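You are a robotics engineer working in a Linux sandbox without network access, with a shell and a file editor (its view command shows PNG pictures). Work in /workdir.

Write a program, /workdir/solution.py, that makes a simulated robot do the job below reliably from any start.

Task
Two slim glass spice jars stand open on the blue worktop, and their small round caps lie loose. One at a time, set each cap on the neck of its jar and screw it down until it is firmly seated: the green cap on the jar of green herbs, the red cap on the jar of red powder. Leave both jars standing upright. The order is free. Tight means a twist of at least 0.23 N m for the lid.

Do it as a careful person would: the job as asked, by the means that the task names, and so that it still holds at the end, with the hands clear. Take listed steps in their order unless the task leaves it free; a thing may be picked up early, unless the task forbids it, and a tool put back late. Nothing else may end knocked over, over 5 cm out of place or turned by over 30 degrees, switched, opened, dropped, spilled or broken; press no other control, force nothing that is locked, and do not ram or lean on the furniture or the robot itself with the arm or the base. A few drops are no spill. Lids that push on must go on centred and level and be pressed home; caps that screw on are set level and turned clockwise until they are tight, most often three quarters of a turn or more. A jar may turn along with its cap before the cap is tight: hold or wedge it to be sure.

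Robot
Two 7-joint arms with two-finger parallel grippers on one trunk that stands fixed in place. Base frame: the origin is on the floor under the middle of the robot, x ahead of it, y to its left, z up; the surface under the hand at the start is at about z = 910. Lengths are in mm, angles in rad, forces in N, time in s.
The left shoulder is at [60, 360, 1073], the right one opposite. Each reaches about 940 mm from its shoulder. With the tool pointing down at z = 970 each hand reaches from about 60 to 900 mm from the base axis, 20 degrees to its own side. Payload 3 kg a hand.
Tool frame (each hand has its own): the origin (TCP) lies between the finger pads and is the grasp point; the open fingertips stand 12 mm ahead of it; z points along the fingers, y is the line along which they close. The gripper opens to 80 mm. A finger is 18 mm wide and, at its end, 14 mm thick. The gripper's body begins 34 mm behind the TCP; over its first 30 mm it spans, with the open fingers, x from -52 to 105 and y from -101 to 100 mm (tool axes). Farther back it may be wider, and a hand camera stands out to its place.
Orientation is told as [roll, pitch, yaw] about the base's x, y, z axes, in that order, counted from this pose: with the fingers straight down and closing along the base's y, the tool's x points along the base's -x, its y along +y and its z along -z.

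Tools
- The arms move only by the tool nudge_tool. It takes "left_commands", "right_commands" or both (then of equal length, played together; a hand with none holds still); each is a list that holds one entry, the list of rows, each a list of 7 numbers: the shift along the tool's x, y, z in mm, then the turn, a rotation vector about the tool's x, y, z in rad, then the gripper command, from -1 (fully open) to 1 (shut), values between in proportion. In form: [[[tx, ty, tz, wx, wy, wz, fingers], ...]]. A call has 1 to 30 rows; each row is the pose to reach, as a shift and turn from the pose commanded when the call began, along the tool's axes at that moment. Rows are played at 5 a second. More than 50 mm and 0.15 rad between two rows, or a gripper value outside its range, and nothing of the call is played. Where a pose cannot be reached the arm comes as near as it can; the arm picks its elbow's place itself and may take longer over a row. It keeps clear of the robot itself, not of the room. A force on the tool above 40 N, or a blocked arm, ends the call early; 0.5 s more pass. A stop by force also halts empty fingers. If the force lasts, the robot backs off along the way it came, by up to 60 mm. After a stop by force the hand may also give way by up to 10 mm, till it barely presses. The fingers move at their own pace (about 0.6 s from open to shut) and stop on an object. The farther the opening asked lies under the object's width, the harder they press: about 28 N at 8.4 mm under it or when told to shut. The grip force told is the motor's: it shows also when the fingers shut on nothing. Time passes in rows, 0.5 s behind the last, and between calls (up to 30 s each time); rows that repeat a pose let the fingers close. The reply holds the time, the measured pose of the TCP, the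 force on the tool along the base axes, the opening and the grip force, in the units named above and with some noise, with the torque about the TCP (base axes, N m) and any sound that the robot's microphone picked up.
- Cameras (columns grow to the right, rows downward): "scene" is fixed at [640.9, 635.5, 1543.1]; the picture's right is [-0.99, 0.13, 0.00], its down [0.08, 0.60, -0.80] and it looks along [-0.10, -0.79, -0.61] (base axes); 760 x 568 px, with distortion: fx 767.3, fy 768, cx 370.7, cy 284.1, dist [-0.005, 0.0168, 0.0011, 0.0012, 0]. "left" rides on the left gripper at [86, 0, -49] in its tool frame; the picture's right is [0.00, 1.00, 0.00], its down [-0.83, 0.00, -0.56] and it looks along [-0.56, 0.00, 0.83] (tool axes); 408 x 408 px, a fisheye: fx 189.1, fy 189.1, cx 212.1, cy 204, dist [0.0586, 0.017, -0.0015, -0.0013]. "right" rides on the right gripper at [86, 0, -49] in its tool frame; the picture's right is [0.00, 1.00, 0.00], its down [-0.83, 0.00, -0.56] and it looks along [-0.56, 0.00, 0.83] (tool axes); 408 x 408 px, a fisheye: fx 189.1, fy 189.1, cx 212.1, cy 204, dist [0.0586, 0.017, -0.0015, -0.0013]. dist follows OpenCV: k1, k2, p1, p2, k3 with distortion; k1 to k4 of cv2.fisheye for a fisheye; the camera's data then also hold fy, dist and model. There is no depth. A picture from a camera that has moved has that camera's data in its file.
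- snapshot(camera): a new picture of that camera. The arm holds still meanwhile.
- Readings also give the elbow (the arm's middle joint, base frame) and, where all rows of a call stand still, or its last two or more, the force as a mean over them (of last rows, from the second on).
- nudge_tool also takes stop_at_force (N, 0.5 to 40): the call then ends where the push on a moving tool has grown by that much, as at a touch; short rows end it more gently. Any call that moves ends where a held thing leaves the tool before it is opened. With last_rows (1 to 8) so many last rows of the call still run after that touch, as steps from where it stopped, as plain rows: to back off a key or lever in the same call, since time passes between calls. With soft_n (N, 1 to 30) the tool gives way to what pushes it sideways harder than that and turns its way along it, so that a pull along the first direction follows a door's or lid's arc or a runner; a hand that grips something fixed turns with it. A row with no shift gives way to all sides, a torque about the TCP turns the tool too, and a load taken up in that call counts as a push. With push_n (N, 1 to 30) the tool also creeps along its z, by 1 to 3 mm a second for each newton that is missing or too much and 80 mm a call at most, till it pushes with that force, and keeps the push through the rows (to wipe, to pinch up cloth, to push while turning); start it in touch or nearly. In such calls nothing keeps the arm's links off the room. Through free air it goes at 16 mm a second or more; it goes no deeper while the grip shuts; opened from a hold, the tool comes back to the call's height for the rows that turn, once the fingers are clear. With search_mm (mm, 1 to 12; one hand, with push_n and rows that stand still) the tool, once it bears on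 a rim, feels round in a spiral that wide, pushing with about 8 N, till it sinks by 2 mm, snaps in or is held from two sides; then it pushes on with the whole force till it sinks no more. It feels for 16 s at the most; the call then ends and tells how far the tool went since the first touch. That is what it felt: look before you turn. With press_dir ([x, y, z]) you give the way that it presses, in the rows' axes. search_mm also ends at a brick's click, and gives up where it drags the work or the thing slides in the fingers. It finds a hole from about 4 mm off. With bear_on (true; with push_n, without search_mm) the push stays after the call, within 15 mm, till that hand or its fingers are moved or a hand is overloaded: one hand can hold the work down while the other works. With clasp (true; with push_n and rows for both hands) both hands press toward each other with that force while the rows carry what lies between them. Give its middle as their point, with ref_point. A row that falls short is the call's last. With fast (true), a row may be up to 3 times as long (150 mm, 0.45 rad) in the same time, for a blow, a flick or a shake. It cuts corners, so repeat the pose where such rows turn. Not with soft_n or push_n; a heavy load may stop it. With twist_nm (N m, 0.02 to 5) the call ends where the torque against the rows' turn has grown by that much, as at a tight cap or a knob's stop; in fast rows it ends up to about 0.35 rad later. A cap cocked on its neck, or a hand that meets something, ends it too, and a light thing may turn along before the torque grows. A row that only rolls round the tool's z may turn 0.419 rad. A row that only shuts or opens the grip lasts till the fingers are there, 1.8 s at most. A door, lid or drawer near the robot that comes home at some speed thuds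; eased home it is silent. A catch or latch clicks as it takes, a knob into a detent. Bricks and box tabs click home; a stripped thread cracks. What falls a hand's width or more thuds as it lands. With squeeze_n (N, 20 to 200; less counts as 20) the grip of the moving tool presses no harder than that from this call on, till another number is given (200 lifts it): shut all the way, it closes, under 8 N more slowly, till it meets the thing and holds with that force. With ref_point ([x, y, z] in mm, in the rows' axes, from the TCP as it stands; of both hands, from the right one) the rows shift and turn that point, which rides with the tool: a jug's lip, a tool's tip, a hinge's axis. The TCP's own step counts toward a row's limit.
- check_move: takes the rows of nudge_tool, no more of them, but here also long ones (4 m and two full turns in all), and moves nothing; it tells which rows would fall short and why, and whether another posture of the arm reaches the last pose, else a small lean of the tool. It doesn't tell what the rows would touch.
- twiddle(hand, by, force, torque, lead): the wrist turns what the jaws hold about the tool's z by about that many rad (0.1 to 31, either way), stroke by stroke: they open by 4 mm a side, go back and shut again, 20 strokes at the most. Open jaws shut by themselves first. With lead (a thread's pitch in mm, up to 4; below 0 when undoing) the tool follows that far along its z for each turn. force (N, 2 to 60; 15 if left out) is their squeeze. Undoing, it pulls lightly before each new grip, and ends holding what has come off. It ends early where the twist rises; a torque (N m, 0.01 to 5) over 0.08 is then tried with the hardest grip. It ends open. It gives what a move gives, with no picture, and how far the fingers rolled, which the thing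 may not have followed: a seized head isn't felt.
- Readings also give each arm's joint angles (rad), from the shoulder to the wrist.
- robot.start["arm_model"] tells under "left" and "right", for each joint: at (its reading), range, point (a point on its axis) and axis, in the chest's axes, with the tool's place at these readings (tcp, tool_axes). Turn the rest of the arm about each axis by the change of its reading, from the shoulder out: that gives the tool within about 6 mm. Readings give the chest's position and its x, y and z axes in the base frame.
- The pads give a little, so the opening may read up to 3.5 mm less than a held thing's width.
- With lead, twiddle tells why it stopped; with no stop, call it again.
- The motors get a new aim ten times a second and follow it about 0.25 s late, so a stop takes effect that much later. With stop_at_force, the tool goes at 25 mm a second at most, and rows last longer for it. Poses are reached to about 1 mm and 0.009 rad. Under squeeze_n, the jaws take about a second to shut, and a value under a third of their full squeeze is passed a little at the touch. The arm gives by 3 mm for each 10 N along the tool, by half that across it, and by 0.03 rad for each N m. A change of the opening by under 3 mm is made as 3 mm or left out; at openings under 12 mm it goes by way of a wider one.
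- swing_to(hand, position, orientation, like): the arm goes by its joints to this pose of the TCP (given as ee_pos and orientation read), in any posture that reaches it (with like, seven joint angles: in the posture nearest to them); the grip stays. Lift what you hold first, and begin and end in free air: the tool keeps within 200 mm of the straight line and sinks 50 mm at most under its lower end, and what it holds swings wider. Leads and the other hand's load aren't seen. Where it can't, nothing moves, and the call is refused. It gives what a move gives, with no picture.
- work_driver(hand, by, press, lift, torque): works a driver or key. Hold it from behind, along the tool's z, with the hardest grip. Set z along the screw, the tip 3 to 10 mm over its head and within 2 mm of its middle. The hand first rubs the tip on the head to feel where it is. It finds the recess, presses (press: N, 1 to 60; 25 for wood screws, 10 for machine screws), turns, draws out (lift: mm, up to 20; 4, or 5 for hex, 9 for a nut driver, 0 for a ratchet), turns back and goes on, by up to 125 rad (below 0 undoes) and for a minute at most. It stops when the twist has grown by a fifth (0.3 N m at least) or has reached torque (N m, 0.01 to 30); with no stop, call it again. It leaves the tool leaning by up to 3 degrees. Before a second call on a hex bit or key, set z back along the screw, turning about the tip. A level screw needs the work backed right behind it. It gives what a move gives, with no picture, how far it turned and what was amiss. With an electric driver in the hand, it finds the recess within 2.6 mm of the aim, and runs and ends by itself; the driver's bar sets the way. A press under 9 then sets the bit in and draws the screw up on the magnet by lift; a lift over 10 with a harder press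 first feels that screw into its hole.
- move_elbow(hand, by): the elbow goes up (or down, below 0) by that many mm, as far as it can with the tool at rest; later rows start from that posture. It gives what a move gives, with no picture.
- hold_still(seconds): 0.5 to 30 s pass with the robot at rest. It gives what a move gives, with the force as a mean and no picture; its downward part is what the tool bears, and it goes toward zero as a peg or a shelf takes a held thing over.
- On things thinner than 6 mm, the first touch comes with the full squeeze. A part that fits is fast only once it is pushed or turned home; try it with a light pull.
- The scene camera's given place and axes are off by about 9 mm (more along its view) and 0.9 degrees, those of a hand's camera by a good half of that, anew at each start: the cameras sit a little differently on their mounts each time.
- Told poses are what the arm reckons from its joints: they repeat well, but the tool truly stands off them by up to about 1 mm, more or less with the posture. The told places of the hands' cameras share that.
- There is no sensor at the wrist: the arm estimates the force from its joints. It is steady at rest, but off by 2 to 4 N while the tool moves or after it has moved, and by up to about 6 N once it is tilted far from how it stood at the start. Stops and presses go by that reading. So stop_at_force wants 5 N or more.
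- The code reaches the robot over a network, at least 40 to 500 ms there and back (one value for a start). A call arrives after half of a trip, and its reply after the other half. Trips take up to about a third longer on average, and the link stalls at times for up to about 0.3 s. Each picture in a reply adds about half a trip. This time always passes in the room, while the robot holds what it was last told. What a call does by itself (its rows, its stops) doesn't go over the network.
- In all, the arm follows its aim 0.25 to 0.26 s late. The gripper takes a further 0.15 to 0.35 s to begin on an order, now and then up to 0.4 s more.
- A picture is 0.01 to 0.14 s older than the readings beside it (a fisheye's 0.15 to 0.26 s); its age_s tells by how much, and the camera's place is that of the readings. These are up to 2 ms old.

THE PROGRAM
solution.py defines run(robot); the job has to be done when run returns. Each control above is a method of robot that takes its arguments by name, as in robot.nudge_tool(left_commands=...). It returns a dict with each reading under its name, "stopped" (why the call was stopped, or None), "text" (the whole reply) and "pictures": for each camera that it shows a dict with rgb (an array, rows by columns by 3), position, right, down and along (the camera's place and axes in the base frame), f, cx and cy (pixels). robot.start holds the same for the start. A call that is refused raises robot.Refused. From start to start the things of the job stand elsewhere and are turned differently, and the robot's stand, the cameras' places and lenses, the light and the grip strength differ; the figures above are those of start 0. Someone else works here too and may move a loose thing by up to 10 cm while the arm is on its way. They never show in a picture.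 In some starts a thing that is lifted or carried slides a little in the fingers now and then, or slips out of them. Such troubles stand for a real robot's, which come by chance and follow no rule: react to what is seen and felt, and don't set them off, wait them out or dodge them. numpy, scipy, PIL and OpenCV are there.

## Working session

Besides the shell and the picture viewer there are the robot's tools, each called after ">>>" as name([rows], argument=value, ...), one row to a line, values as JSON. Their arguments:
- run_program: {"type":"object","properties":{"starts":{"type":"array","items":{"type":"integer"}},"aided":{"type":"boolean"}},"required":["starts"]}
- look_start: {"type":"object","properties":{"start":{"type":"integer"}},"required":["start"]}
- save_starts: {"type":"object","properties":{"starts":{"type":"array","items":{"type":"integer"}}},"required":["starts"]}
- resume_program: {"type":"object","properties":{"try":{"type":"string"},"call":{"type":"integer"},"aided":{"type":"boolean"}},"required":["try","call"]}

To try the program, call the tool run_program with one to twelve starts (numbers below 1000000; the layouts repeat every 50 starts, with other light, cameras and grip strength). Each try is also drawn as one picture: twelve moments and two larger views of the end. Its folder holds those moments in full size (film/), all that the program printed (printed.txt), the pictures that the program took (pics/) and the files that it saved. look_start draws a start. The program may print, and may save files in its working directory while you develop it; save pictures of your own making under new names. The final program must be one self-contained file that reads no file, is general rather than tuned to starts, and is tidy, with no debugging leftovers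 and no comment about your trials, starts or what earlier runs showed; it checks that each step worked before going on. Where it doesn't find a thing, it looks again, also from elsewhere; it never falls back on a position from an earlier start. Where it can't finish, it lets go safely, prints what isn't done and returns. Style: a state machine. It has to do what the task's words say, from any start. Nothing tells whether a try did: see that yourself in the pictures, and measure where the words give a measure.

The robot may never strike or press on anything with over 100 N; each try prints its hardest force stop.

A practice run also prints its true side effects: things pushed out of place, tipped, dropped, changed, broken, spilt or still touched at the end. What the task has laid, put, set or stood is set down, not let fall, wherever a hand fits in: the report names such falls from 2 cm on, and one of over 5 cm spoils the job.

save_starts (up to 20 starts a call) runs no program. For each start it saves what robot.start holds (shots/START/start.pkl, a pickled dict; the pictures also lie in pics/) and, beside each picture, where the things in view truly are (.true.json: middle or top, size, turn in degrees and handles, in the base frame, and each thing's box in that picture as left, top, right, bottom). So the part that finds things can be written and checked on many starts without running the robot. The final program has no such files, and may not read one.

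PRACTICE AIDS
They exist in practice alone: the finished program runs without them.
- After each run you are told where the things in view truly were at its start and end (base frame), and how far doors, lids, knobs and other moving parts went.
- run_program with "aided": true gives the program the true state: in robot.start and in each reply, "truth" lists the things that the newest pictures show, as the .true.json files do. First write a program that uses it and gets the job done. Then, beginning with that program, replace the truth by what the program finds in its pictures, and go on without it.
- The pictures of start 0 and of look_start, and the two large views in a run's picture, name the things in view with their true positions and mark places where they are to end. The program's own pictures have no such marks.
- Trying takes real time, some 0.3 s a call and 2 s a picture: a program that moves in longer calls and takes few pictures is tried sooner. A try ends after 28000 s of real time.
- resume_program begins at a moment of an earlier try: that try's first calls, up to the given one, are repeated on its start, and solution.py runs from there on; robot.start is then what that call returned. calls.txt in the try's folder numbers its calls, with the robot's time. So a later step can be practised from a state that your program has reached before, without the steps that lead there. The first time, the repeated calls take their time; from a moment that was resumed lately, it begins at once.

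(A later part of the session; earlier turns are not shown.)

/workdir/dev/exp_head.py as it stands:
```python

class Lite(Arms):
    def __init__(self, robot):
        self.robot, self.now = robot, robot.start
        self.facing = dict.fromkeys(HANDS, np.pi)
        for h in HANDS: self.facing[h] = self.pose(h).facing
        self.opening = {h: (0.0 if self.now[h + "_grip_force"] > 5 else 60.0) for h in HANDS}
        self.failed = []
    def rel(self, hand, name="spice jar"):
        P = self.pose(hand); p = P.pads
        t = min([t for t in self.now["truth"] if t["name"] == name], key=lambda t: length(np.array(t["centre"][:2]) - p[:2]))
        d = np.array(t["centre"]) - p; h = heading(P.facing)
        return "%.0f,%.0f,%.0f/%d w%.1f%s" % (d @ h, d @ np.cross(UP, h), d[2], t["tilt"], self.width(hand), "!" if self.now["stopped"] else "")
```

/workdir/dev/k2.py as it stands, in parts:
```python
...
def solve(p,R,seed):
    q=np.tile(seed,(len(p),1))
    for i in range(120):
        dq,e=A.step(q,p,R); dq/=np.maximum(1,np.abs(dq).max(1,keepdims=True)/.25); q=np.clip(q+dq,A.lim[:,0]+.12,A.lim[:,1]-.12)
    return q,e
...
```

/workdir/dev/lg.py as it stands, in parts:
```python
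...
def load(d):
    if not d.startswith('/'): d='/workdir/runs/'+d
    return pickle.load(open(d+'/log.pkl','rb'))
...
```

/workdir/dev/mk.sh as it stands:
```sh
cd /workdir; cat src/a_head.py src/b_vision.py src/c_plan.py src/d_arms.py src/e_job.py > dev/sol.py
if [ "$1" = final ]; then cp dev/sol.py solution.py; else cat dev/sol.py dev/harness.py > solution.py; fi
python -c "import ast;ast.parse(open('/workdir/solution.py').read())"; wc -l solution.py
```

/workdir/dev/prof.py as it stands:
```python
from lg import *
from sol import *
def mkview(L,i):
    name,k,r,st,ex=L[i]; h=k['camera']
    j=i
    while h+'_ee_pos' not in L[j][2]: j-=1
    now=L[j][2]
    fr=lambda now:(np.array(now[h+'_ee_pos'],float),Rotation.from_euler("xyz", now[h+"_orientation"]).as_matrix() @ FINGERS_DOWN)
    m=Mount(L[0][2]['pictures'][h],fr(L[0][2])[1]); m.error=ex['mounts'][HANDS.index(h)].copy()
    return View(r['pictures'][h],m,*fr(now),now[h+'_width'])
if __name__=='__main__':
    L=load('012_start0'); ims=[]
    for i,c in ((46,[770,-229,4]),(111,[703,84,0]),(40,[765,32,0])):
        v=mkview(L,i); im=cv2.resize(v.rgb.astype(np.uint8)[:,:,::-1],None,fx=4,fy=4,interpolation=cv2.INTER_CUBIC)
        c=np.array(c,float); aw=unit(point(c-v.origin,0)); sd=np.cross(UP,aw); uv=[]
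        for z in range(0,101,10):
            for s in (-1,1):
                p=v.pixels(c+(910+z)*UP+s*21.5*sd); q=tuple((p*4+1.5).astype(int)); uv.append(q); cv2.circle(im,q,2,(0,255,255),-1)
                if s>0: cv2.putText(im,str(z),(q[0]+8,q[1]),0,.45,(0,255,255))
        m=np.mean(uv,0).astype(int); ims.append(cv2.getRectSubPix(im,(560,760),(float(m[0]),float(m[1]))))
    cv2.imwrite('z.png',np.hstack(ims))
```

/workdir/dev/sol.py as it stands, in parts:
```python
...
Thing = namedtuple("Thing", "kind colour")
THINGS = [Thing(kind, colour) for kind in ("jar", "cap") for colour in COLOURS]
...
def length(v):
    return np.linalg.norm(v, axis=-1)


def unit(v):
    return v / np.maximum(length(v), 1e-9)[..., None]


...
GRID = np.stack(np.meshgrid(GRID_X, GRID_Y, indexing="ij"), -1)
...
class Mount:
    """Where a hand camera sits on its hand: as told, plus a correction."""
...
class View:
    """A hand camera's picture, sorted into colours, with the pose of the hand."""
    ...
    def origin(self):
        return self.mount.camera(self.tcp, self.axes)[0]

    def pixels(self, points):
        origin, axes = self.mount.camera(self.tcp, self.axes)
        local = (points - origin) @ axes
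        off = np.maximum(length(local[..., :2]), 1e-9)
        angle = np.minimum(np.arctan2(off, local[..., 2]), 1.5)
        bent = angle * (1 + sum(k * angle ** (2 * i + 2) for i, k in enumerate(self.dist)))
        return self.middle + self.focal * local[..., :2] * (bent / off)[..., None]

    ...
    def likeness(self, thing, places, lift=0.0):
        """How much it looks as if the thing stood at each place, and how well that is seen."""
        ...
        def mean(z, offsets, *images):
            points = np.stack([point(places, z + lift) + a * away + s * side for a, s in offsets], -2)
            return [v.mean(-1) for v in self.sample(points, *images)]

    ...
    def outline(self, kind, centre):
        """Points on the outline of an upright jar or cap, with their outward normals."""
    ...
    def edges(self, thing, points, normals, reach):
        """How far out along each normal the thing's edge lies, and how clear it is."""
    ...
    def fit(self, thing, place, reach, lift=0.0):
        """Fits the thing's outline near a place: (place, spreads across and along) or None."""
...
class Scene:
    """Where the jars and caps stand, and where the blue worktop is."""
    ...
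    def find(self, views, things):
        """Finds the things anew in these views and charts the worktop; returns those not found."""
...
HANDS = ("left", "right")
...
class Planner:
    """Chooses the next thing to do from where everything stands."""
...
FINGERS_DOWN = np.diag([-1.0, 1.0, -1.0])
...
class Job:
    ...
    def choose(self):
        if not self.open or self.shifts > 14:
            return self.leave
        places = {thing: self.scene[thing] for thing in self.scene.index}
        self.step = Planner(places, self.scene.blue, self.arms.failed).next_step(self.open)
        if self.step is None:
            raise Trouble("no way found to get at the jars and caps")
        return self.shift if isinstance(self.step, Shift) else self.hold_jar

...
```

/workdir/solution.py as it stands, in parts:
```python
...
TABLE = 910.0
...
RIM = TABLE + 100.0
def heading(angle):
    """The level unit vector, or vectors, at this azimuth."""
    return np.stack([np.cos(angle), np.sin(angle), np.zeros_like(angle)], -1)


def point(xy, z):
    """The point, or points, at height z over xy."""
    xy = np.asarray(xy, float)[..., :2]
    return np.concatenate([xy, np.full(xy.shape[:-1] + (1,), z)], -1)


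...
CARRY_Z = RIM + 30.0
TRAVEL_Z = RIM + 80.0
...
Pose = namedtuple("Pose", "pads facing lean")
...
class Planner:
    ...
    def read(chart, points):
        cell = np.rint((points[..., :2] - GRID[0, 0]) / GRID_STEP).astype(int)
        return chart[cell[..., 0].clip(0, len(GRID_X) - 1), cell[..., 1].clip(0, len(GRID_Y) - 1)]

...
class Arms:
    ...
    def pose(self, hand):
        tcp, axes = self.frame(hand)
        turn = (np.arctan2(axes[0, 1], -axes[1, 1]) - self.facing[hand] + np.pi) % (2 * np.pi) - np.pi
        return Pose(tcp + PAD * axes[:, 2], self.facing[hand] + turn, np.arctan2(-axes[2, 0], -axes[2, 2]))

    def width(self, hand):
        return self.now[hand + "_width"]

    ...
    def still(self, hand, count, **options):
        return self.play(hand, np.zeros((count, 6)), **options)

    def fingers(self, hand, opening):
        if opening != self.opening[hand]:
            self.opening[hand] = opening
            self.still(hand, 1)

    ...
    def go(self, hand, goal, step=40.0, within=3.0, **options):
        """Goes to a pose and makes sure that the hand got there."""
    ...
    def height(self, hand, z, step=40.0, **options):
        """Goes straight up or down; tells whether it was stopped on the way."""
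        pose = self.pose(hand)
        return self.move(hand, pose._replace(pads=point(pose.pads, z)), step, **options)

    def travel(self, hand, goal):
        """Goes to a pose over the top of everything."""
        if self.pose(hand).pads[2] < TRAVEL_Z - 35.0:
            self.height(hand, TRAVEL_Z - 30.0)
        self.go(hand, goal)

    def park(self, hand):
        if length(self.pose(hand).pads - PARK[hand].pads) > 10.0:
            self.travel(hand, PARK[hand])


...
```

```bash
cd /workdir/dev; cat > fe.py <<'E'
from prof import *
import sys,glob
def truths(L,i):
    return [t for t in L[i][2].get('truth') or [] if t['name'] in('lid','spice jar')]
rows=[]
for run in sys.argv[1:]:
    L=load(run)
    for i,(name,k,r,st,ex) in enumerate(L):
        if name!='snapshot' or 'survey' in st or not ex.get('places'): continue
        v=mkview(L,i)
        # thing nearest to the hand
        th,pl=min(ex['places'].items(),key=lambda kv:length(kv[1]-v.tcp[:2])); th=Thing(*th)
        T=[t for t in truths(L,i) if (t['name']=='lid')==(th.kind=='cap') and length(np.array(t['centre'][:2])-pl)<12 and t['tilt']<2 and t['centre'][2] in(919,960)]
        if not T or length(pl-v.tcp[:2])>90: continue
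        tr=np.array(T[0]['centre'][:2]); f=v.fit(th,pl,7.0); aw=unit(tr-v.origin[:2]); sd=aw[::-1]*[-1,1]
        d=lambda p:'%5.1f %5.1f'%((p-tr)@aw,(p-tr)@sd)
        lean=np.degrees(np.arctan2(-v.axes[2,0],-v.axes[2,2]))
        print(run[-7:],'%3d'%i,k['camera'][0],th.kind,th.colour[0],'z%4.0f lean%4.0f'%(v.tcp[2],lean),'prior',d(pl),'| fit',(d(f[0])+' s %.1f %.1f'%tuple(f[1])) if f else None,'like %.2f'%v.likeness(th,pl[None,None])[0].item())
E
python fe.py 012_start0 012_start3 016_start1 016_start4 | sort -k4,4 -k7,8 -k6,6 | cut -c1-130
```

```text
_start0 121 l cap g z 927 lean  25 prior  -0.3  -0.1 | fit None like 0.80
_start3  32 l cap g z 927 lean  25 prior   0.3  -0.8 | fit None like 1.00
_start3 188 l cap r z 927 lean  25 prior  -0.6  -0.3 | fit None like 1.00
_start0 191 l cap r z 928 lean  25 prior   1.7   0.5 | fit None like 0.00
_start0  30 l cap g z 931 lean  25 prior   1.7   1.0 | fit None like 0.00
_start0  22 l cap r z 972 lean  25 prior   1.0   0.7 | fit   3.1   1.1 s 0.6 0.7 like 0.96
_start0  56 l cap g z 972 lean  25 prior   1.7  -0.1 | fit None like 0.00
_start0 117 l cap g z 972 lean  25 prior  -0.3  -1.2 | fit   1.9  -0.5 s 0.6 0.7 like 1.00
_start1  44 r cap r z 972 lean  25 prior   0.0   1.2 | fit   1.2   1.7 s 0.6 0.7 like 0.94
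_start1  84 l cap g z 972 lean  25 prior   0.5  -1.8 | fit  -2.2   1.1 s 0.6 0.6 like 1.00
_start3 146 l cap r z 972 lean  25 prior  -0.4   0.4 | fit   0.1   0.0 s 0.6 0.7 like 1.00
_start4  44 r cap r z 972 lean  25 prior   0.3   0.5 | fit   3.0   1.8 s 0.6 0.7 like 1.00
_start0 187 l cap r z 973 lean  25 prior   0.9  -0.2 | fit   0.5   0.7 s 0.6 1.2 like 0.00
_start3  27 l cap g z 973 lean  25 prior   0.4  -0.8 | fit  -1.0   0.4 s 0.6 0.7 like 1.00
_start3 184 l cap r z 973 lean  25 prior  -0.7   0.6 | fit  -0.3   0.7 s 0.6 0.7 like 1.00
_start3  25 l cap g z1092 lean  25 prior   0.7  -1.1 | fit  -1.1  -0.9 s 0.6 0.6 like 1.00
_start0  34 l cap r z1093 lean  25 prior   1.3   0.5 | fit  -0.5   0.5 s 0.6 0.7 like 1.00
_start0  54 l cap g z1093 lean  25 prior   1.9  -0.1 | fit  -0.4  -0.3 s 0.7 0.6 like 1.00
_start0 115 l cap g z1093 lean  25 prior  -0.5  -1.6 | fit   0.4  -0.5 s 0.6 0.6 like 1.00
_start0 185 l cap r z1093 lean  25 prior   1.2  -0.2 | fit  -0.2  -0.2 s 0.6 0.7 like 1.00
_start3 156 l cap r z1093 lean  25 prior  -0.7  -0.3 | fit  -1.5  -0.7 s 0.6 0.6 like 1.00
_start3 182 l cap r z1093 lean  25 prior  -1.2   1.2 | fit  -0.5  -0.0 s 0.6 0.6 like 1.00
_start0  20 l cap r z1094 lean  25 prior   1.0   0.6 | fit   0.6   1.0 s 0.6 0.7 like 1.00
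_start1  42 r cap r z1094 lean  25 prior   0.0   1.2 | fit   0.3   2.3 s 0.6 0.6 like 1.00
_start1  82 l cap g z1094 lean  25 prior   0.5  -1.8 | fit  -2.0  -0.4 s 0.6 0.7 like 1.00
_start3 144 l cap r z1094 lean  25 prior  -0.0   1.0 | fit  -1.4  -0.9 s 0.6 0.6 like 1.00
_start4  42 r cap r z1094 lean  25 prior   0.3   0.5 | fit   0.7   1.9 s 0.6 0.6 like 1.00
_start3 178 r jar r z 965 lean -83 prior   0.1   0.2 | fit  -3.8   0.3 s 0.7 1.6 like 0.81
_start0 157 r jar g z 966 lean -83 prior  -1.5   1.1 | fit  -0.8   0.6 s 0.8 2.2 like 1.00
_start0 180 r jar r z 966 lean -83 prior  -0.5   0.4 | fit  -2.8  -0.1 s 0.8 1.6 like 1.00
_start3  21 r jar g z 966 lean -83 prior  -0.5   1.3 | fit  -4.0  -1.1 s 0.7 2.3 like 0.80
_start3  66 r jar g z 966 lean -83 prior  -0.9   0.3 | fit  -3.1  -0.9 s 0.7 1.7 like 0.83
_start0 111 r jar g z 967 lean -83 prior  -1.4   1.4 | fit  -2.9  -0.1 s 0.8 2.1 like 1.00
_start0 226 r jar r z 967 lean -83 prior  -0.9  -0.1 | fit  -2.3  -0.6 s 0.8 1.9 like 1.00
_start3 224 r jar r z 967 lean -83 prior  -0.4   0.8 | fit  -3.2   0.4 s 0.7 1.7 like 0.80
_start0 219 l jar r z1012 lean  25 prior   0.9  -0.4 | fit  -0.9   0.2 s 0.7 1.9 like 1.00
_start3  60 l jar g z1012 lean  25 prior   0.7  -0.6 | fit   2.1  -0.2 s 0.7 1.6 like 0.84
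_start3 218 l jar r z1012 lean  25 prior  -0.0  -0.9 | fit  -2.9   1.0 s 0.7 1.7 like 1.00
_start0 150 l jar g z1016 lean  25 prior   0.4  -1.8 | fit  -0.6  -0.0 s 0.7 2.3 like 1.00
_start1  22 l jar g z1034 lean  25 prior   1.1  -0.8 | fit   0.4   0.6 s 0.7 1.8 like 1.00
_start1  64 r jar r z1034 lean  25 prior  -0.9  -0.1 | fit  -0.1   0.7 s 0.7 1.6 like 0.83
_start3  73 l jar g z1034 lean  25 prior   0.3   0.9 | fit  -3.5  -1.4 s 0.8 2.4 like 1.00
_start4  22 l jar g z1034 lean  25 prior  -0.3   0.2 | fit  -0.1  -0.2 s 0.7 1.8 like 1.00
_start4  64 r jar r z1034 lean  25 prior  -0.1   0.4 | fit  -1.2   1.3 s 0.7 1.5 like 0.85
_start0  40 r jar r z1035 lean  25 prior  -1.2   0.4 | fit  -1.8   0.7 s 0.6 1.5 like 1.00
_start0  79 l jar g z1035 lean  25 prior   0.9  -0.2 | fit   2.8   0.1 s 0.7 1.9 like 1.00
_start0 164 r jar r z1035 lean  25 prior  -0.4  -0.5 | fit  -2.3   0.3 s 0.7 1.6 like 1.00
_start3  91 r jar r z1035 lean  25 prior  -0.3  -0.6 | fit None like 0.50
_start3 112 r jar r z1035 lean  25 prior  -1.3  -0.9 | fit  -1.9  -0.2 s 0.7 2.3 like 0.00
_start3 162 r jar r z1035 lean  25 prior  -0.3  -0.3 | fit   1.4   0.2 s 0.7 1.5 like 0.90
_start3  36 l jar g z1043 lean  25 prior   0.4  -0.8 | fit   0.7  -0.7 s 0.8 1.7 like 0.82
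_start3 192 l jar r z1043 lean  25 prior  -0.3  -0.8 | fit  -1.7   1.0 s 0.7 2.7 like 0.90
_start0 125 l jar g z1044 lean  25 prior   0.1  -1.9 | fit   2.7  -0.6 s 0.8 1.7 like 1.00
_start0 195 l jar r z1044 lean  25 prior   0.0   0.1 | fit  -0.6  -0.0 s 0.8 1.8 like 1.00
_start0 152 l jar g z1073 lean  25 prior   0.4  -1.8 | fit   2.2  -0.1 s 0.9 1.9 like 1.00
_start3  62 l jar g z1073 lean  25 prior   0.7  -0.6 | fit  -0.1  -0.2 s 0.7 1.6 like 1.00
_start3 220 l jar r z1073 lean  25 prior  -0.0  -0.9 | fit  -0.2   1.0 s 0.8 1.9 like 1.00
_start0 221 l jar r z1074 lean  25 prior   1.7  -0.9 | fit   0.8  -0.7 s 0.8 2.0 like 1.00
_start0  77 l jar g z1091 lean  25 prior   0.5  -1.0 | fit   2.6   0.1 s 0.8 1.9 like 1.00
_start0  38 r jar r z1093 lean  25 prior  -1.3   0.6 | fit  -0.9   0.0 s 0.8 2.0 like 0.84
_start0  50 r jar r z1093 lean  25 prior  -1.1   0.1 | fit  -0.2  -0.5 s 0.7 1.9 like 0.79
_start0 174 r jar r z1093 lean  25 prior  -0.6  -0.7 | fit  -0.9  -0.3 s 0.7 1.7 like 0.99
_start3  84 l jar g z1093 lean  25 prior  -3.9  -1.1 | fit  -1.4  -1.5 s 0.8 2.0 like 0.88
_start4  62 r jar r z1093 lean  25 prior  -0.1   0.4 | fit  -1.8  -0.4 s 0.8 1.8 like 0.75
_start1  20 l jar g z1094 lean  25 prior   1.1  -0.8 | fit  -1.5   0.1 s 0.8 2.1 like 1.00
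_start1  62 r jar r z1094 lean  25 prior  -0.9  -0.1 | fit  -0.3   0.2 s 0.7 1.8 like 0.92
_start3  71 l jar g z1094 lean  25 prior   0.3   0.9 | fit None like 1.00
_start3  89 r jar r z1094 lean  25 prior   0.1  -0.9 | fit  -2.8  -0.1 s 0.7 1.6 like 0.50
_start3 110 r jar r z1094 lean  25 prior  -1.4  -1.9 | fit  -2.0  -0.0 s 0.7 2.0 like 0.50
_start3 123 r jar r z1094 lean  25 prior  -1.8  -1.4 | fit  -2.6  -0.0 s 0.8 2.0 like 1.00
_start3 160 r jar r z1094 lean  25 prior  -1.0  -1.9 | fit   0.6   0.0 s 0.7 1.7 like 1.00
_start3 173 r jar r z1094 lean  25 prior  -0.6   0.3 | fit  -0.5   0.3 s 0.7 1.6 like 0.92
_start4  20 l jar g z1094 lean  25 prior  -0.3   0.2 | fit   1.5  -0.7 s 0.8 2.2 like 1.00
_start0 162 r jar r z1095 lean  25 prior  -0.1  -1.0 | fit  -2.2   0.4 s 0.7 1.7 like 0.92
_start3 176 r jar r z1098 lean -83 prior   0.4   0.4 | fit  -3.8   0.2 s 0.9 2.4 like 0.98
_start0 178 r jar r z1101 lean -83 prior  -0.1   1.0 | fit  -3.5   0.2 s 1.0 2.3 like 0.69
_start0 109 r jar g z1102 lean -83 prior  -1.2   1.3 | fit  -2.7   1.4 s 0.9 2.3 like 0.54
_start3  19 r jar g z1102 lean -83 prior  -0.5   1.3 | fit None like 0.61
```

```bash
cd /workdir; sh dev/mk.sh final; cat dev/exp_head.py >> solution.py; cat >> solution.py <<'E'
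def run(robot):
    A = Lite(robot); h = "left"; A.park("right"); f = 1.8
    def T(name, xy): return min([t for t in A.now["truth"] if t["name"] == name], key=lambda t: length(np.array(t["centre"][:2]) - xy))
    cap = np.array(T("lid", np.array([470, 100.]))["centre"][:2]); jar = np.array(T("spice jar", np.array([560, 30.]))["centre"][:2])
    f = 2.6
    at = lambda xy, z: Pose(point(xy, z), f, 0.0)
    A.opening[h] = 60.0; A.travel(h, at(cap, TRAVEL_Z)); A.go(h, at(cap, 945.), 30., stop_at_force=10); A.go(h, at(cap, TABLE + 11.5), 6.0, within=0.8, stop_at_force=8)
    A.fingers(h, 0.0); A.still(h, 2); below = A.pose(h).pads[2] - TABLE
    A.height(h, CARRY_Z); A.go(h, at(jar, RIM + below + 12)); robot.snapshot(camera=h); A.still(h, 1)
    X, Y = heading(f)[:2], heading(f + np.pi / 2)[:2]
    for name, d in [("0", 0 * X)] + [("%s%+d" % (n, k), k * v) for k in (2, -2, 3, -3, 4, -4) for n, v in (("x", X), ("y", Y))]:
        jar = np.array(T("spice jar", jar)["centre"][:2])
        A.go(h, at(jar + d, RIM + below + 4), 5.0, within=0.6)
        off = np.array(T("lid", jar)["centre"][:2]) - jar
        A.height(h, RIM + below - 15, 2.0, stop_at_force=5)
        def st():
            j, l = T("spice jar", jar), T("lid", jar)
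            return "sunk %.1f lid z%.0f/%d jar %s/%d Fz %.0f" % (RIM + below - A.pose(h).pads[2], l["centre"][2], l["tilt"], (np.array(j["centre"][:2]) - jar).astype(int), j["tilt"], A.now[h + "_ft_force"][2])
        out = [name, "off %.0f,%.0f" % (off @ X, off @ Y), st()]
        if RIM + below - A.pose(h).pads[2] < 6:
            t0 = A.now["time"]; A.still(h, 3, push_n=8, search_mm=5); out += ["S %.0fs" % (A.now["time"] - t0), st(), (A.now["stopped"] or "")[20:75]]
        print(*out, sep=" | ")
        A.height(h, RIM + below + 6, 4.0)
        if T("spice jar", jar)["tilt"] > 3 or A.width(h) < 37: break
E
```

```text
1014 solution.py
```

>>> run_program(starts=[1,7], aided=true)

```text
start 1: the program ran to its end; ended at 88 s after 55 calls; force stops 0; side effects: spice/cap is still touched; picture: runs/022_start1/film.png
truly, at the start (base frame, mm): spice jar middle [561.0, 24.0, 960.0], turned 161.0 degrees; spice jar middle [669.0, -95.0, 960.0], turned 107.0 degrees; lid middle [468.0, 20.0, 919.0], turned -90.0 degrees; lid middle [468.0, -180.0, 919.0], turned -90.0 degrees; cooker oven dial middle [448.0, 342.0, 857.0], turned to 0.0 degrees (shut 0.0, open 260.0); cooker-side drawer middle [606.0, 80.0, 771.0], slid to 0.0 (shut 0.0, open 380.0); cooker front right knob middle [448.0, 473.0, 857.0], turned to 180.0 degrees (shut 180.0, open 0.0)
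truly, at the end (base frame, mm): spice jar middle [555.0, 24.0, 978.0], turned 161.0 degrees; spice jar middle [669.0, -95.0, 960.0], turned 107.0 degrees; lid middle [555.0, 24.0, 1025.0], turned -90.0 degrees; lid middle [468.0, -180.0, 919.0], turned -90.0 degrees; cooker-side drawer middle [606.0, 80.0, 771.0], slid to 0.0 (shut 0.0, open 380.0); batter bowl middle [377.0, -711.0, 978.0], turned -66.0 degrees; cooker oven dial middle [448.0, 342.0, 857.0], turned to 0.0 degrees (shut 0.0, open 260.0); corner drawer middle [605.0, -285.0, 770.0], slid to 0.0 (shut 0.0, open 380.0)
truly, parts that move: cooker oven dial turns from 0 (shut) to 260 (open) degrees: 0 at the start, 0 to 0 on the way, 0 at the end; cooker-side drawer slides from 0 (shut) to 380 (open) mm: 0 at the start, 0 to 0 on the way, 0 at the end; cooker front right knob turns from 180 (shut) to 0 (open) degrees: 180 at the start, 180 to 180 on the way, 180 at the end; corner drawer slides from 0 (shut) to 380 (open) mm: 0 at the start, 0 to 0 on the way, 0 at the end
0 | off 0,0 | sunk 11.6 lid z1008/0 jar [0 0]/0 Fz 1
x+2 | off 2,0 | sunk 11.6 lid z1008/0 jar [-2  1]/0 Fz 2
y+2 | off -0,2 | sunk 11.8 lid z1008/0 jar [-1 -2]/0 Fz 2
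x-2 | off -2,-0 | sunk 11.6 lid z1008/0 jar [ 2 -1]/0 Fz 0
y-2 | off 0,-2 | sunk 11.8 lid z1008/0 jar [1 2]/0 Fz 1
x+3 | off 4,-0 | sunk 11.5 lid z1008/0 jar [-3  2]/0 Fz 1
y+3 | off 1,3 | sunk 11.8 lid z1008/0 jar [-2 -3]/0 Fz 2
x-3 | off -2,-0 | sunk 11.9 lid z1008/0 jar [ 2 -1]/0 Fz 1
y-3 | off 1,-3 | sunk 11.6 lid z1008/0 jar [1 2]/0 Fz 1
x+4 | off 4,0 | sunk 11.6 lid z1008/0 jar [-4  1]/0 Fz 1
y+4 | off 0,4 | sunk 11.6 lid z1008/0 jar [-2 -4]/0 Fz 2
x-4 | off -4,0 | sunk 11.6 lid z1007/0 jar [ 4 -2]/0 Fz 0
y-4 | off -0,-4 | sunk 11.4 lid z1008/1 jar [2 3]/1 Fz 0

start 7: the program ran to its end; ended at 92 s after 58 calls; force stops 0; side effects: spice was pushed out of place; spice/cap is still touched; picture: runs/022_start7/film.png
truly, at the start (base frame, mm): spice jar middle [642.0, -27.0, 960.0], turned 12.0 degrees; spice jar middle [728.0, -175.0, 960.0], turned -153.0 degrees; lid middle [520.0, 138.0, 919.0], turned -90.0 degrees; lid middle [520.0, -62.0, 919.0], turned -90.0 degrees; cooker oven dial middle [448.0, 342.0, 857.0], turned to 0.0 degrees (shut 0.0, open 260.0)
truly, at the end (base frame, mm): spice jar middle [631.0, -22.0, 977.0], turned 13.0 degrees; spice jar middle [728.0, -175.0, 960.0], turned -153.0 degrees; lid middle [631.0, -22.0, 1025.0], turned -84.0 degrees; lid middle [520.0, -62.0, 919.0], turned -90.0 degrees; cooker-side drawer middle [606.0, 80.0, 771.0], slid to 0.0 (shut 0.0, open 380.0); batter bowl middle [377.0, -711.0, 978.0], turned -66.0 degrees; corner drawer middle [605.0, -285.0, 770.0], slid to 0.0 (shut 0.0, open 380.0); cooker oven dial middle [448.0, 342.0, 857.0], turned to 0.0 degrees (shut 0.0, open 260.0)
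truly, parts that move: cooker oven dial turns from 0 (shut) to 260 (open) degrees: 0 at the start, 0 to 0 on the way, 0 at the end; cooker-side drawer slides from 0 (shut) to 380 (open) mm: 0 at the start, 0 to 0 on the way, 0 at the end; cooker front right knob turns from 180 (shut) to 0 (open) degrees: 180 at the start, 180 to 180 on the way, 180 at the end; corner drawer slides from 0 (shut) to 380 (open) mm: 0 at the start, 0 to 0 on the way, 0 at the end
0 | off 0,0 | sunk 11.5 lid z1008/0 jar [0 0]/0 Fz 1
x+2 | off 3,-1 | sunk 11.4 lid z1008/0 jar [-3  2]/0 Fz 1
y+2 | off 1,3 | sunk 11.3 lid z1008/0 jar [-2 -2]/0 Fz -0
x-2 | off -1,0 | sunk 11.7 lid z1008/0 jar [ 1 -1]/0 Fz 0
y-2 | off 2,-3 | sunk 11.3 lid z1008/0 jar [0 2]/0 Fz 4
x+3 | off 4,-0 | sunk 11.5 lid z1008/0 jar [-3  2]/0 Fz 1
y+3 | off 1,3 | sunk 11.5 lid z1008/0 jar [-2 -3]/0 Fz -0
x-3 | off -3,1 | sunk 11.2 lid z1008/1 jar [ 2 -1]/1 Fz 0
y-3 | off 1,-3 | sunk 11.6 lid z1008/0 jar [1 3]/0 Fz 0
x+4 | off 5,-1 | sunk 11.6 lid z1008/0 jar [-5  3]/0 Fz 0
y+4 | off 1,4 | sunk 11.4 lid z1008/0 jar [-3 -3]/0 Fz -1
x-4 | off -4,0 | sunk 11.3 lid z1008/0 jar [ 4 -2]/0 Fz 0
y-4 | off 1,-4 | sunk 11.3 lid z1008/0 jar [1 4]/0 Fz 1
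```

```bash
cd /workdir; python - <<'E'
s=open('solution.py').read()
s=s.replace('''[("0", 0 * X)] + [("%s%+d" % (n, k), k * v) for k in (2, -2, 3, -3, 4, -4)''','''[("%s%+d" % (n, k), k * v) for k in (2, -2, 3, -3, 5, -5)''')
s=s.replace("A.height(h, RIM + below - 15, 2.0, stop_at_force=5)","A.height(h, RIM + below - 4.5, 1.5, stop_at_force=5)")
s=s.replace("if RIM + below - A.pose(h).pads[2] < 6:","if name == 'y-5':")
s=s.replace('''["tilt"] > 3 or A.width(h) < 37: break''','''["tilt"] > 3 or A.width(h) < 37 or T("spice jar", jar)["centre"][2] > 962: print("lifted"); break''')
open('solution.py','w').write(s)
E
```

```text
(no output)
```

>>> run_program(starts=[1,7], aided=true)

```text
start 1: the program ran to its end; ended at 84 s after 54 calls; force stops 0; side effects: spice/cap is still touched; picture: runs/023_start1/film.png
truly, at the start (base frame, mm): spice jar middle [561.0, 24.0, 960.0], turned 161.0 degrees; spice jar middle [669.0, -95.0, 960.0], turned 107.0 degrees; lid middle [468.0, 20.0, 919.0], turned -90.0 degrees; lid middle [468.0, -180.0, 919.0], turned -90.0 degrees; cooker oven dial middle [448.0, 342.0, 857.0], turned to 0.0 degrees (shut 0.0, open 260.0); cooker-side drawer middle [606.0, 80.0, 771.0], slid to 0.0 (shut 0.0, open 380.0); cooker front right knob middle [448.0, 473.0, 857.0], turned to 180.0 degrees (shut 180.0, open 0.0)
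truly, at the end (base frame, mm): spice jar middle [561.0, 24.0, 960.0], turned 160.0 degrees; spice jar middle [669.0, -95.0, 960.0], turned 107.0 degrees; lid middle [570.0, 28.0, 1021.0], turned -90.0 degrees; lid middle [468.0, -180.0, 919.0], turned -90.0 degrees; cooker-side drawer middle [606.0, 80.0, 771.0], slid to 0.0 (shut 0.0, open 380.0); batter bowl middle [377.0, -711.0, 978.0], turned -66.0 degrees; cooker oven dial middle [448.0, 342.0, 857.0], turned to 0.0 degrees (shut 0.0, open 260.0); corner drawer middle [605.0, -285.0, 770.0], slid to 0.0 (shut 0.0, open 380.0)
truly, parts that move: cooker oven dial turns from 0 (shut) to 260 (open) degrees: 0 at the start, 0 to 0 on the way, 0 at the end; cooker-side drawer slides from 0 (shut) to 380 (open) mm: 0 at the start, 0 to 0 on the way, 0 at the end; cooker front right knob turns from 180 (shut) to 0 (open) degrees: 180 at the start, 180 to 180 on the way, 180 at the end; corner drawer slides from 0 (shut) to 380 (open) mm: 0 at the start, 0 to 0 on the way, 0 at the end
x+2 | off 3,-1 | sunk 0.4 lid z1019/0 jar [0 0]/0 Fz 2
y+2 | off -0,2 | sunk 0.5 lid z1019/0 jar [0 0]/0 Fz 1
x-2 | off -2,-0 | sunk 0.0 lid z1019/0 jar [0 0]/0 Fz 3
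y-2 | off -0,-1 | sunk 0.3 lid z1019/0 jar [0 0]/0 Fz 1
x+3 | off 4,-0 | sunk 0.3 lid z1019/1 jar [0 0]/0 Fz 1
y+3 | off -1,3 | sunk 0.0 lid z1019/0 jar [0 0]/0 Fz 2
x-3 | off -3,1 | sunk 0.1 lid z1019/0 jar [0 0]/0 Fz 2
y-3 | off 0,-2 | sunk -0.2 lid z1019/1 jar [0 0]/0 Fz 1
x+5 | off 5,-1 | sunk 0.3 lid z1019/0 jar [0 0]/0 Fz 1
y+5 | off 1,5 | sunk 0.3 lid z1019/0 jar [0 0]/0 Fz 1
x-5 | off -5,1 | sunk 0.2 lid z1019/0 jar [0 0]/0 Fz 1
y-5 | off -1,-5 | sunk 0.2 lid z1019/0 jar [0 0]/0 Fz 1 | S 17s | sunk -0.9 lid z1020/0 jar [ 3 -1]/3 Fz 8 |

start 7: the program ran to its end; ended at 84 s after 52 calls; force stops 0; side effects: spice/cap is still touched; picture: runs/023_start7/film.png
truly, at the start (base frame, mm): spice jar middle [642.0, -27.0, 960.0], turned 12.0 degrees; spice jar middle [728.0, -175.0, 960.0], turned -153.0 degrees; lid middle [520.0, 138.0, 919.0], turned -90.0 degrees; lid middle [520.0, -62.0, 919.0], turned -90.0 degrees; cooker oven dial middle [448.0, 342.0, 857.0], turned to 0.0 degrees (shut 0.0, open 260.0)
truly, at the end (base frame, mm): spice jar middle [642.0, -27.0, 960.0], turned 12.0 degrees; spice jar middle [728.0, -175.0, 960.0], turned -153.0 degrees; lid middle [649.0, -20.0, 1020.0], turned -86.0 degrees; lid middle [520.0, -62.0, 919.0], turned -90.0 degrees; cooker-side drawer middle [606.0, 80.0, 771.0], slid to 0.0 (shut 0.0, open 380.0); batter bowl middle [377.0, -711.0, 978.0], turned -66.0 degrees; corner drawer middle [605.0, -285.0, 770.0], slid to 0.0 (shut 0.0, open 380.0); cooker oven dial middle [448.0, 342.0, 857.0], turned to 0.0 degrees (shut 0.0, open 260.0)
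truly, parts that move: cooker oven dial turns from 0 (shut) to 260 (open) degrees: 0 at the start, 0 to 0 on the way, 0 at the end; cooker-side drawer slides from 0 (shut) to 380 (open) mm: 0 at the start, 0 to 0 on the way, 0 at the end; cooker front right knob turns from 180 (shut) to 0 (open) degrees: 180 at the start, 180 to 180 on the way, 180 at the end; corner drawer slides from 0 (shut) to 380 (open) mm: 0 at the start, 0 to 0 on the way, 0 at the end
x+2 | off 1,-0 | sunk 0.0 lid z1019/0 jar [0 0]/0 Fz 0
y+2 | off -0,2 | sunk 0.0 lid z1019/0 jar [0 0]/0 Fz 1
x-2 | off -2,-0 | sunk 0.0 lid z1019/0 jar [0 0]/0 Fz 0
y-2 | off -1,-2 | sunk 0.0 lid z1019/0 jar [0 0]/0 Fz 0
x+3 | off 2,0 | sunk -0.1 lid z1019/0 jar [0 0]/0 Fz 2
y+3 | off -1,3 | sunk 0.0 lid z1019/0 jar [0 0]/0 Fz -0
x-3 | off -4,0 | sunk 0.0 lid z1019/0 jar [0 0]/0 Fz -1
y-3 | off -1,-3 | sunk 0.0 lid z1019/0 jar [0 0]/0 Fz 2
x+5 | off 4,0 | sunk -0.1 lid z1019/0 jar [0 0]/0 Fz 2
y+5 | off -1,5 | sunk 0.0 lid z1019/0 jar [0 0]/0 Fz 0
x-5 | off -5,1 | sunk -0.0 lid z1019/0 jar [0 0]/0 Fz 1
y-5 | off -1,-5 | sunk -0.2 lid z1019/0 jar [0 0]/0 Fz 1 | S 17s | sunk -0.8 lid z1020/0 jar [2 1]/2 Fz 8 |
```

```bash
cd /workdir/dev; cat > ff.py <<'E'
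from prof import *
def show(v,th,pl,label,lift=0.0,reach=7.0):
    im=cv2.resize(v.rgb.astype(np.uint8)[:,:,::-1],None,fx=3,fy=3,interpolation=cv2.INTER_CUBIC)
    P,N=v.outline(th.kind,point(pl,lift)); off,cl=v.edges(th,P,N,reach+1)
    for p,q,c in zip(v.pixels(P),v.pixels(P+off[:,None]*N),cl):
        cv2.circle(im,tuple((p*3+1).astype(int)),1,(0,255,255),-1); cv2.circle(im,tuple((q*3+1).astype(int)),2,(0,255,0) if c>.5 else (255,0,255),-1)
    m=v.pixels(P).mean(0)*3; im=cv2.getRectSubPix(im,(400,400),(float(m[0]),float(m[1]))); cv2.putText(im,label,(3,16),0,.5,(0,255,255),1); return im
if __name__=='__main__':
    ims=[]
    for run,i,th in (('012_start0',56,('cap','green')),('012_start3',91,('jar','red')),('012_start3',71,('jar','green')),('012_start3',19,('jar','green')),('012_start3',21,('jar','green'))):
        L=load(run); ims.append(show(mkview(L,i),Thing(*th),L[i][4]['places'][th],f'{run} {i}'))
    ch=[]
    for run in ('012_start3','016_start0','016_start2','016_start4','016_start6'):
        L=load(run); idx=[i for i,e in enumerate(L) if e[0]=='snapshot' and 'survey' in e[3]][:6]
        mounts=[Mount(L[0][2]['pictures'][h],Rotation.from_euler("xyz", L[0][2][h+"_orientation"]).as_matrix() @ FINGERS_DOWN) for h in HANDS]
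        vs=[mkview(L,i) for i in idx]
        for v,i in zip(vs,idx): v.mount=mounts[HANDS.index(L[i][1]['camera'])]
        vs+=[View(L[0][2]['pictures'][h],m,np.array(L[0][2][h+'_ee_pos']),Rotation.from_euler("xyz", L[0][2][h+"_orientation"]).as_matrix() @ FINGERS_DOWN,80.) for h,m in zip(HANDS,mounts)]
        S=Scene(mounts); S.find(vs,THINGS); P=Planner({t:S[t] for t in S.index},S.blue,[])
        im=np.dstack([255*(P.to_edge>0),np.clip(P.to_edge,0,150),200*(P.to_clutter==0)]).astype(np.uint8)
        for t in S.index: cv2.circle(im,tuple(((S[t]-GRID[0,0])/5)[::-1].astype(int)),4 if t.kind=='jar' else 2,(255,255,255),-1)
        ch.append(cv2.resize(im[::-1,::-1],(400,272),interpolation=cv2.INTER_NEAREST))
    cv2.imwrite('z.png',np.vstack([np.hstack(ims),np.hstack(ch)]))
E
python ff.py
```

```text
(no output)
```

View /workdir/dev/z.png

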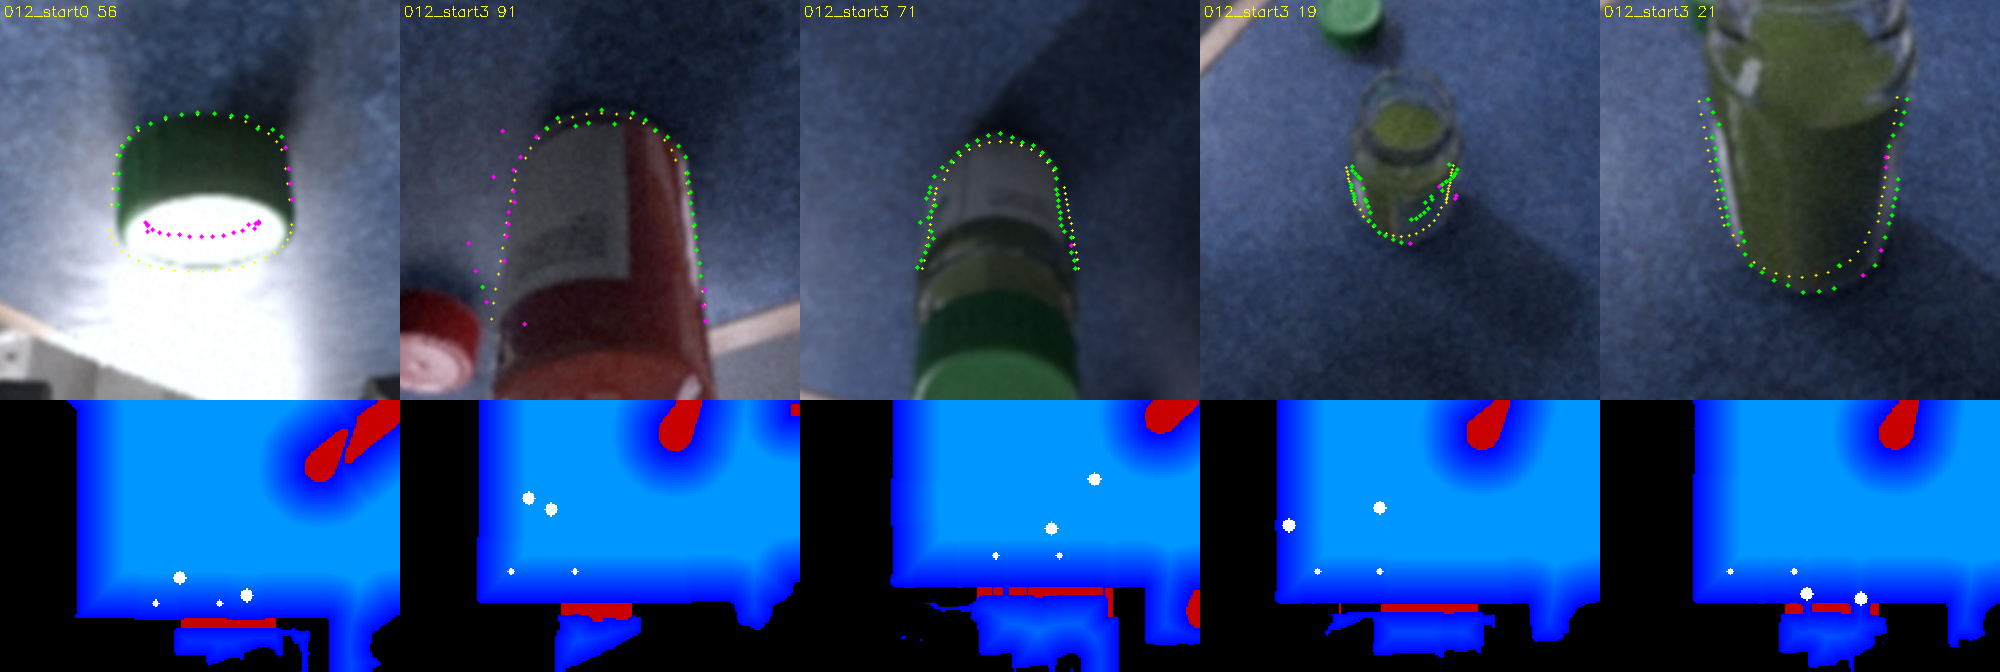

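```bash
cd /workdir/dev; cat > pres.py <<'E'
from prof import *
import sys
rng=np.random.default_rng(0)
def fit2(self, thing, place, reach, lift=0.0):
    centre = point(place, lift)
    for search in (reach, reach / 2 + 1.5, 2.5):
        points, normals = self.outline(thing.kind, centre)
        if len(points) < 12: return None
        offset, clear = self.edges(thing, points, normals, search + 1.0)
        pixel = max(length(points - self.origin).mean() / self.focal[0], 0.8)
        terms = np.column_stack([normals[:, :2], np.ones(len(points))])
        weight, scale = 1.0 * (clear > 0.5), search
        for _ in range(8):
            normal = terms.T @ (weight[:, None] * terms) + np.diag([0.01, 0.01, 1.0])
            shift = np.linalg.solve(normal, terms.T @ (weight * offset))
            scale = max(0.6 * scale, 0.7 * pixel)
            weight = (clear > 0.5) / (1 + ((offset - terms @ shift) / scale) ** 2) ** 2
        centre[:2] += shift[:2]
    good=(clear>0.5)&(np.abs(offset-terms[:,:2]@shift[:2])<2.5)
    aw=unit(point(centre-self.origin,0)); foot=normals@aw<-0.45
    return length(centre[:2]-place), good.mean(), good[foot].mean() if foot.any() else 0, weight.mean(), shift[2]
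if __name__=='__main__':
  T,F=[],[]
  for run in sys.argv[1:]:
    L=load(run)
    for i,(name,k,r,st,ex) in enumerate(L):
        if name!='snapshot' or 'survey' in st or not ex.get('places') or not('take' in st or 'hold_jar' in st): continue
        v=mkview(L,i)
        th,pl=min(ex['places'].items(),key=lambda kv:length(kv[1]-v.tcp[:2])); th=Thing(*th)
        if th.kind!='jar' or length(pl-v.tcp[:2])>90: continue
        T.append(fit2(v,th,pl,7.0)+(i,))
        aw=unit(pl-v.origin[:2]); a0=np.arctan2(aw[1],aw[0])
        for d in (15,25,40,70):
            for a in (0,.4,np.pi/2,np.pi-.4,np.pi):
                f=fit2(v,th,pl+d*heading(a0+a)[:2],7.0)
                if f: F.append(f+(d,a,i))
  T=np.array(T);F=np.array(F); np.set_printoptions(precision=2)
  print(len(T),len(F)); print('true worst by good');print(T[np.argsort(T[:,1])[:6]]); print('by foot');print(T[np.argsort(T[:,2])[:4]]); print('dist',np.sort(T[:,0])[-4:])
  G=F[F[:,0]<8]; print('false best'); print(G[np.argsort(-np.minimum(G[:,1],G[:,2]))[:10]])
E
python pres.py 012_start0 012_start3 016_start0 016_start1 016_start2 016_start4 016_start6
```

```text
38 750
true worst by good
[[ 0.97  0.46  0.62  0.33 -0.02 91.  ]
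 [ 2.8   0.46  0.85  0.28  0.16 19.  ]
 [ 0.28  0.61  0.77  0.32 -0.02 19.  ]
 [ 5.23  0.71  0.77  0.36 -1.07 17.  ]
 [ 0.49  0.71  0.92  0.45  0.41 17.  ]
 [ 7.68  0.71  0.38  0.32 -0.24 19.  ]]
by foot
[[  7.68   0.71   0.38   0.32  -0.24  19.  ]
 [  4.37   0.85   0.62   0.37  -0.45  73.  ]
 [  0.97   0.46   0.62   0.33  -0.02  91.  ]
 [  0.94   0.8    0.69   0.51  -0.46 112.  ]]
dist [4.25 4.37 5.23 7.68]
false best
[[  1.39   0.05   0.15   0.04  -0.04  25.     1.57 162.  ]
 [  7.72   0.05   0.08   0.05   0.    25.     1.57  19.  ]
 [  3.88   0.05   0.15   0.05  -0.04  25.     1.57  77.  ]
 [  1.73   0.05   0.15   0.02  -0.01  25.     1.57 180.  ]
 [  6.13   0.05   0.15   0.03  -0.01  25.     1.57 109.  ]
 [  1.57   0.05   0.08   0.05   0.    70.     0.4   71.  ]
 [  3.26   0.05   0.15   0.02  -0.01  70.     0.4   62.  ]
 [  2.18   0.02   0.08   0.02  -0.    25.     1.57 111.  ]
 [  5.79   0.02   0.08   0.02  -0.    25.     1.57  62.  ]
 [  1.1    0.02   0.08   0.02  -0.    25.     1.57  64.  ]]
```

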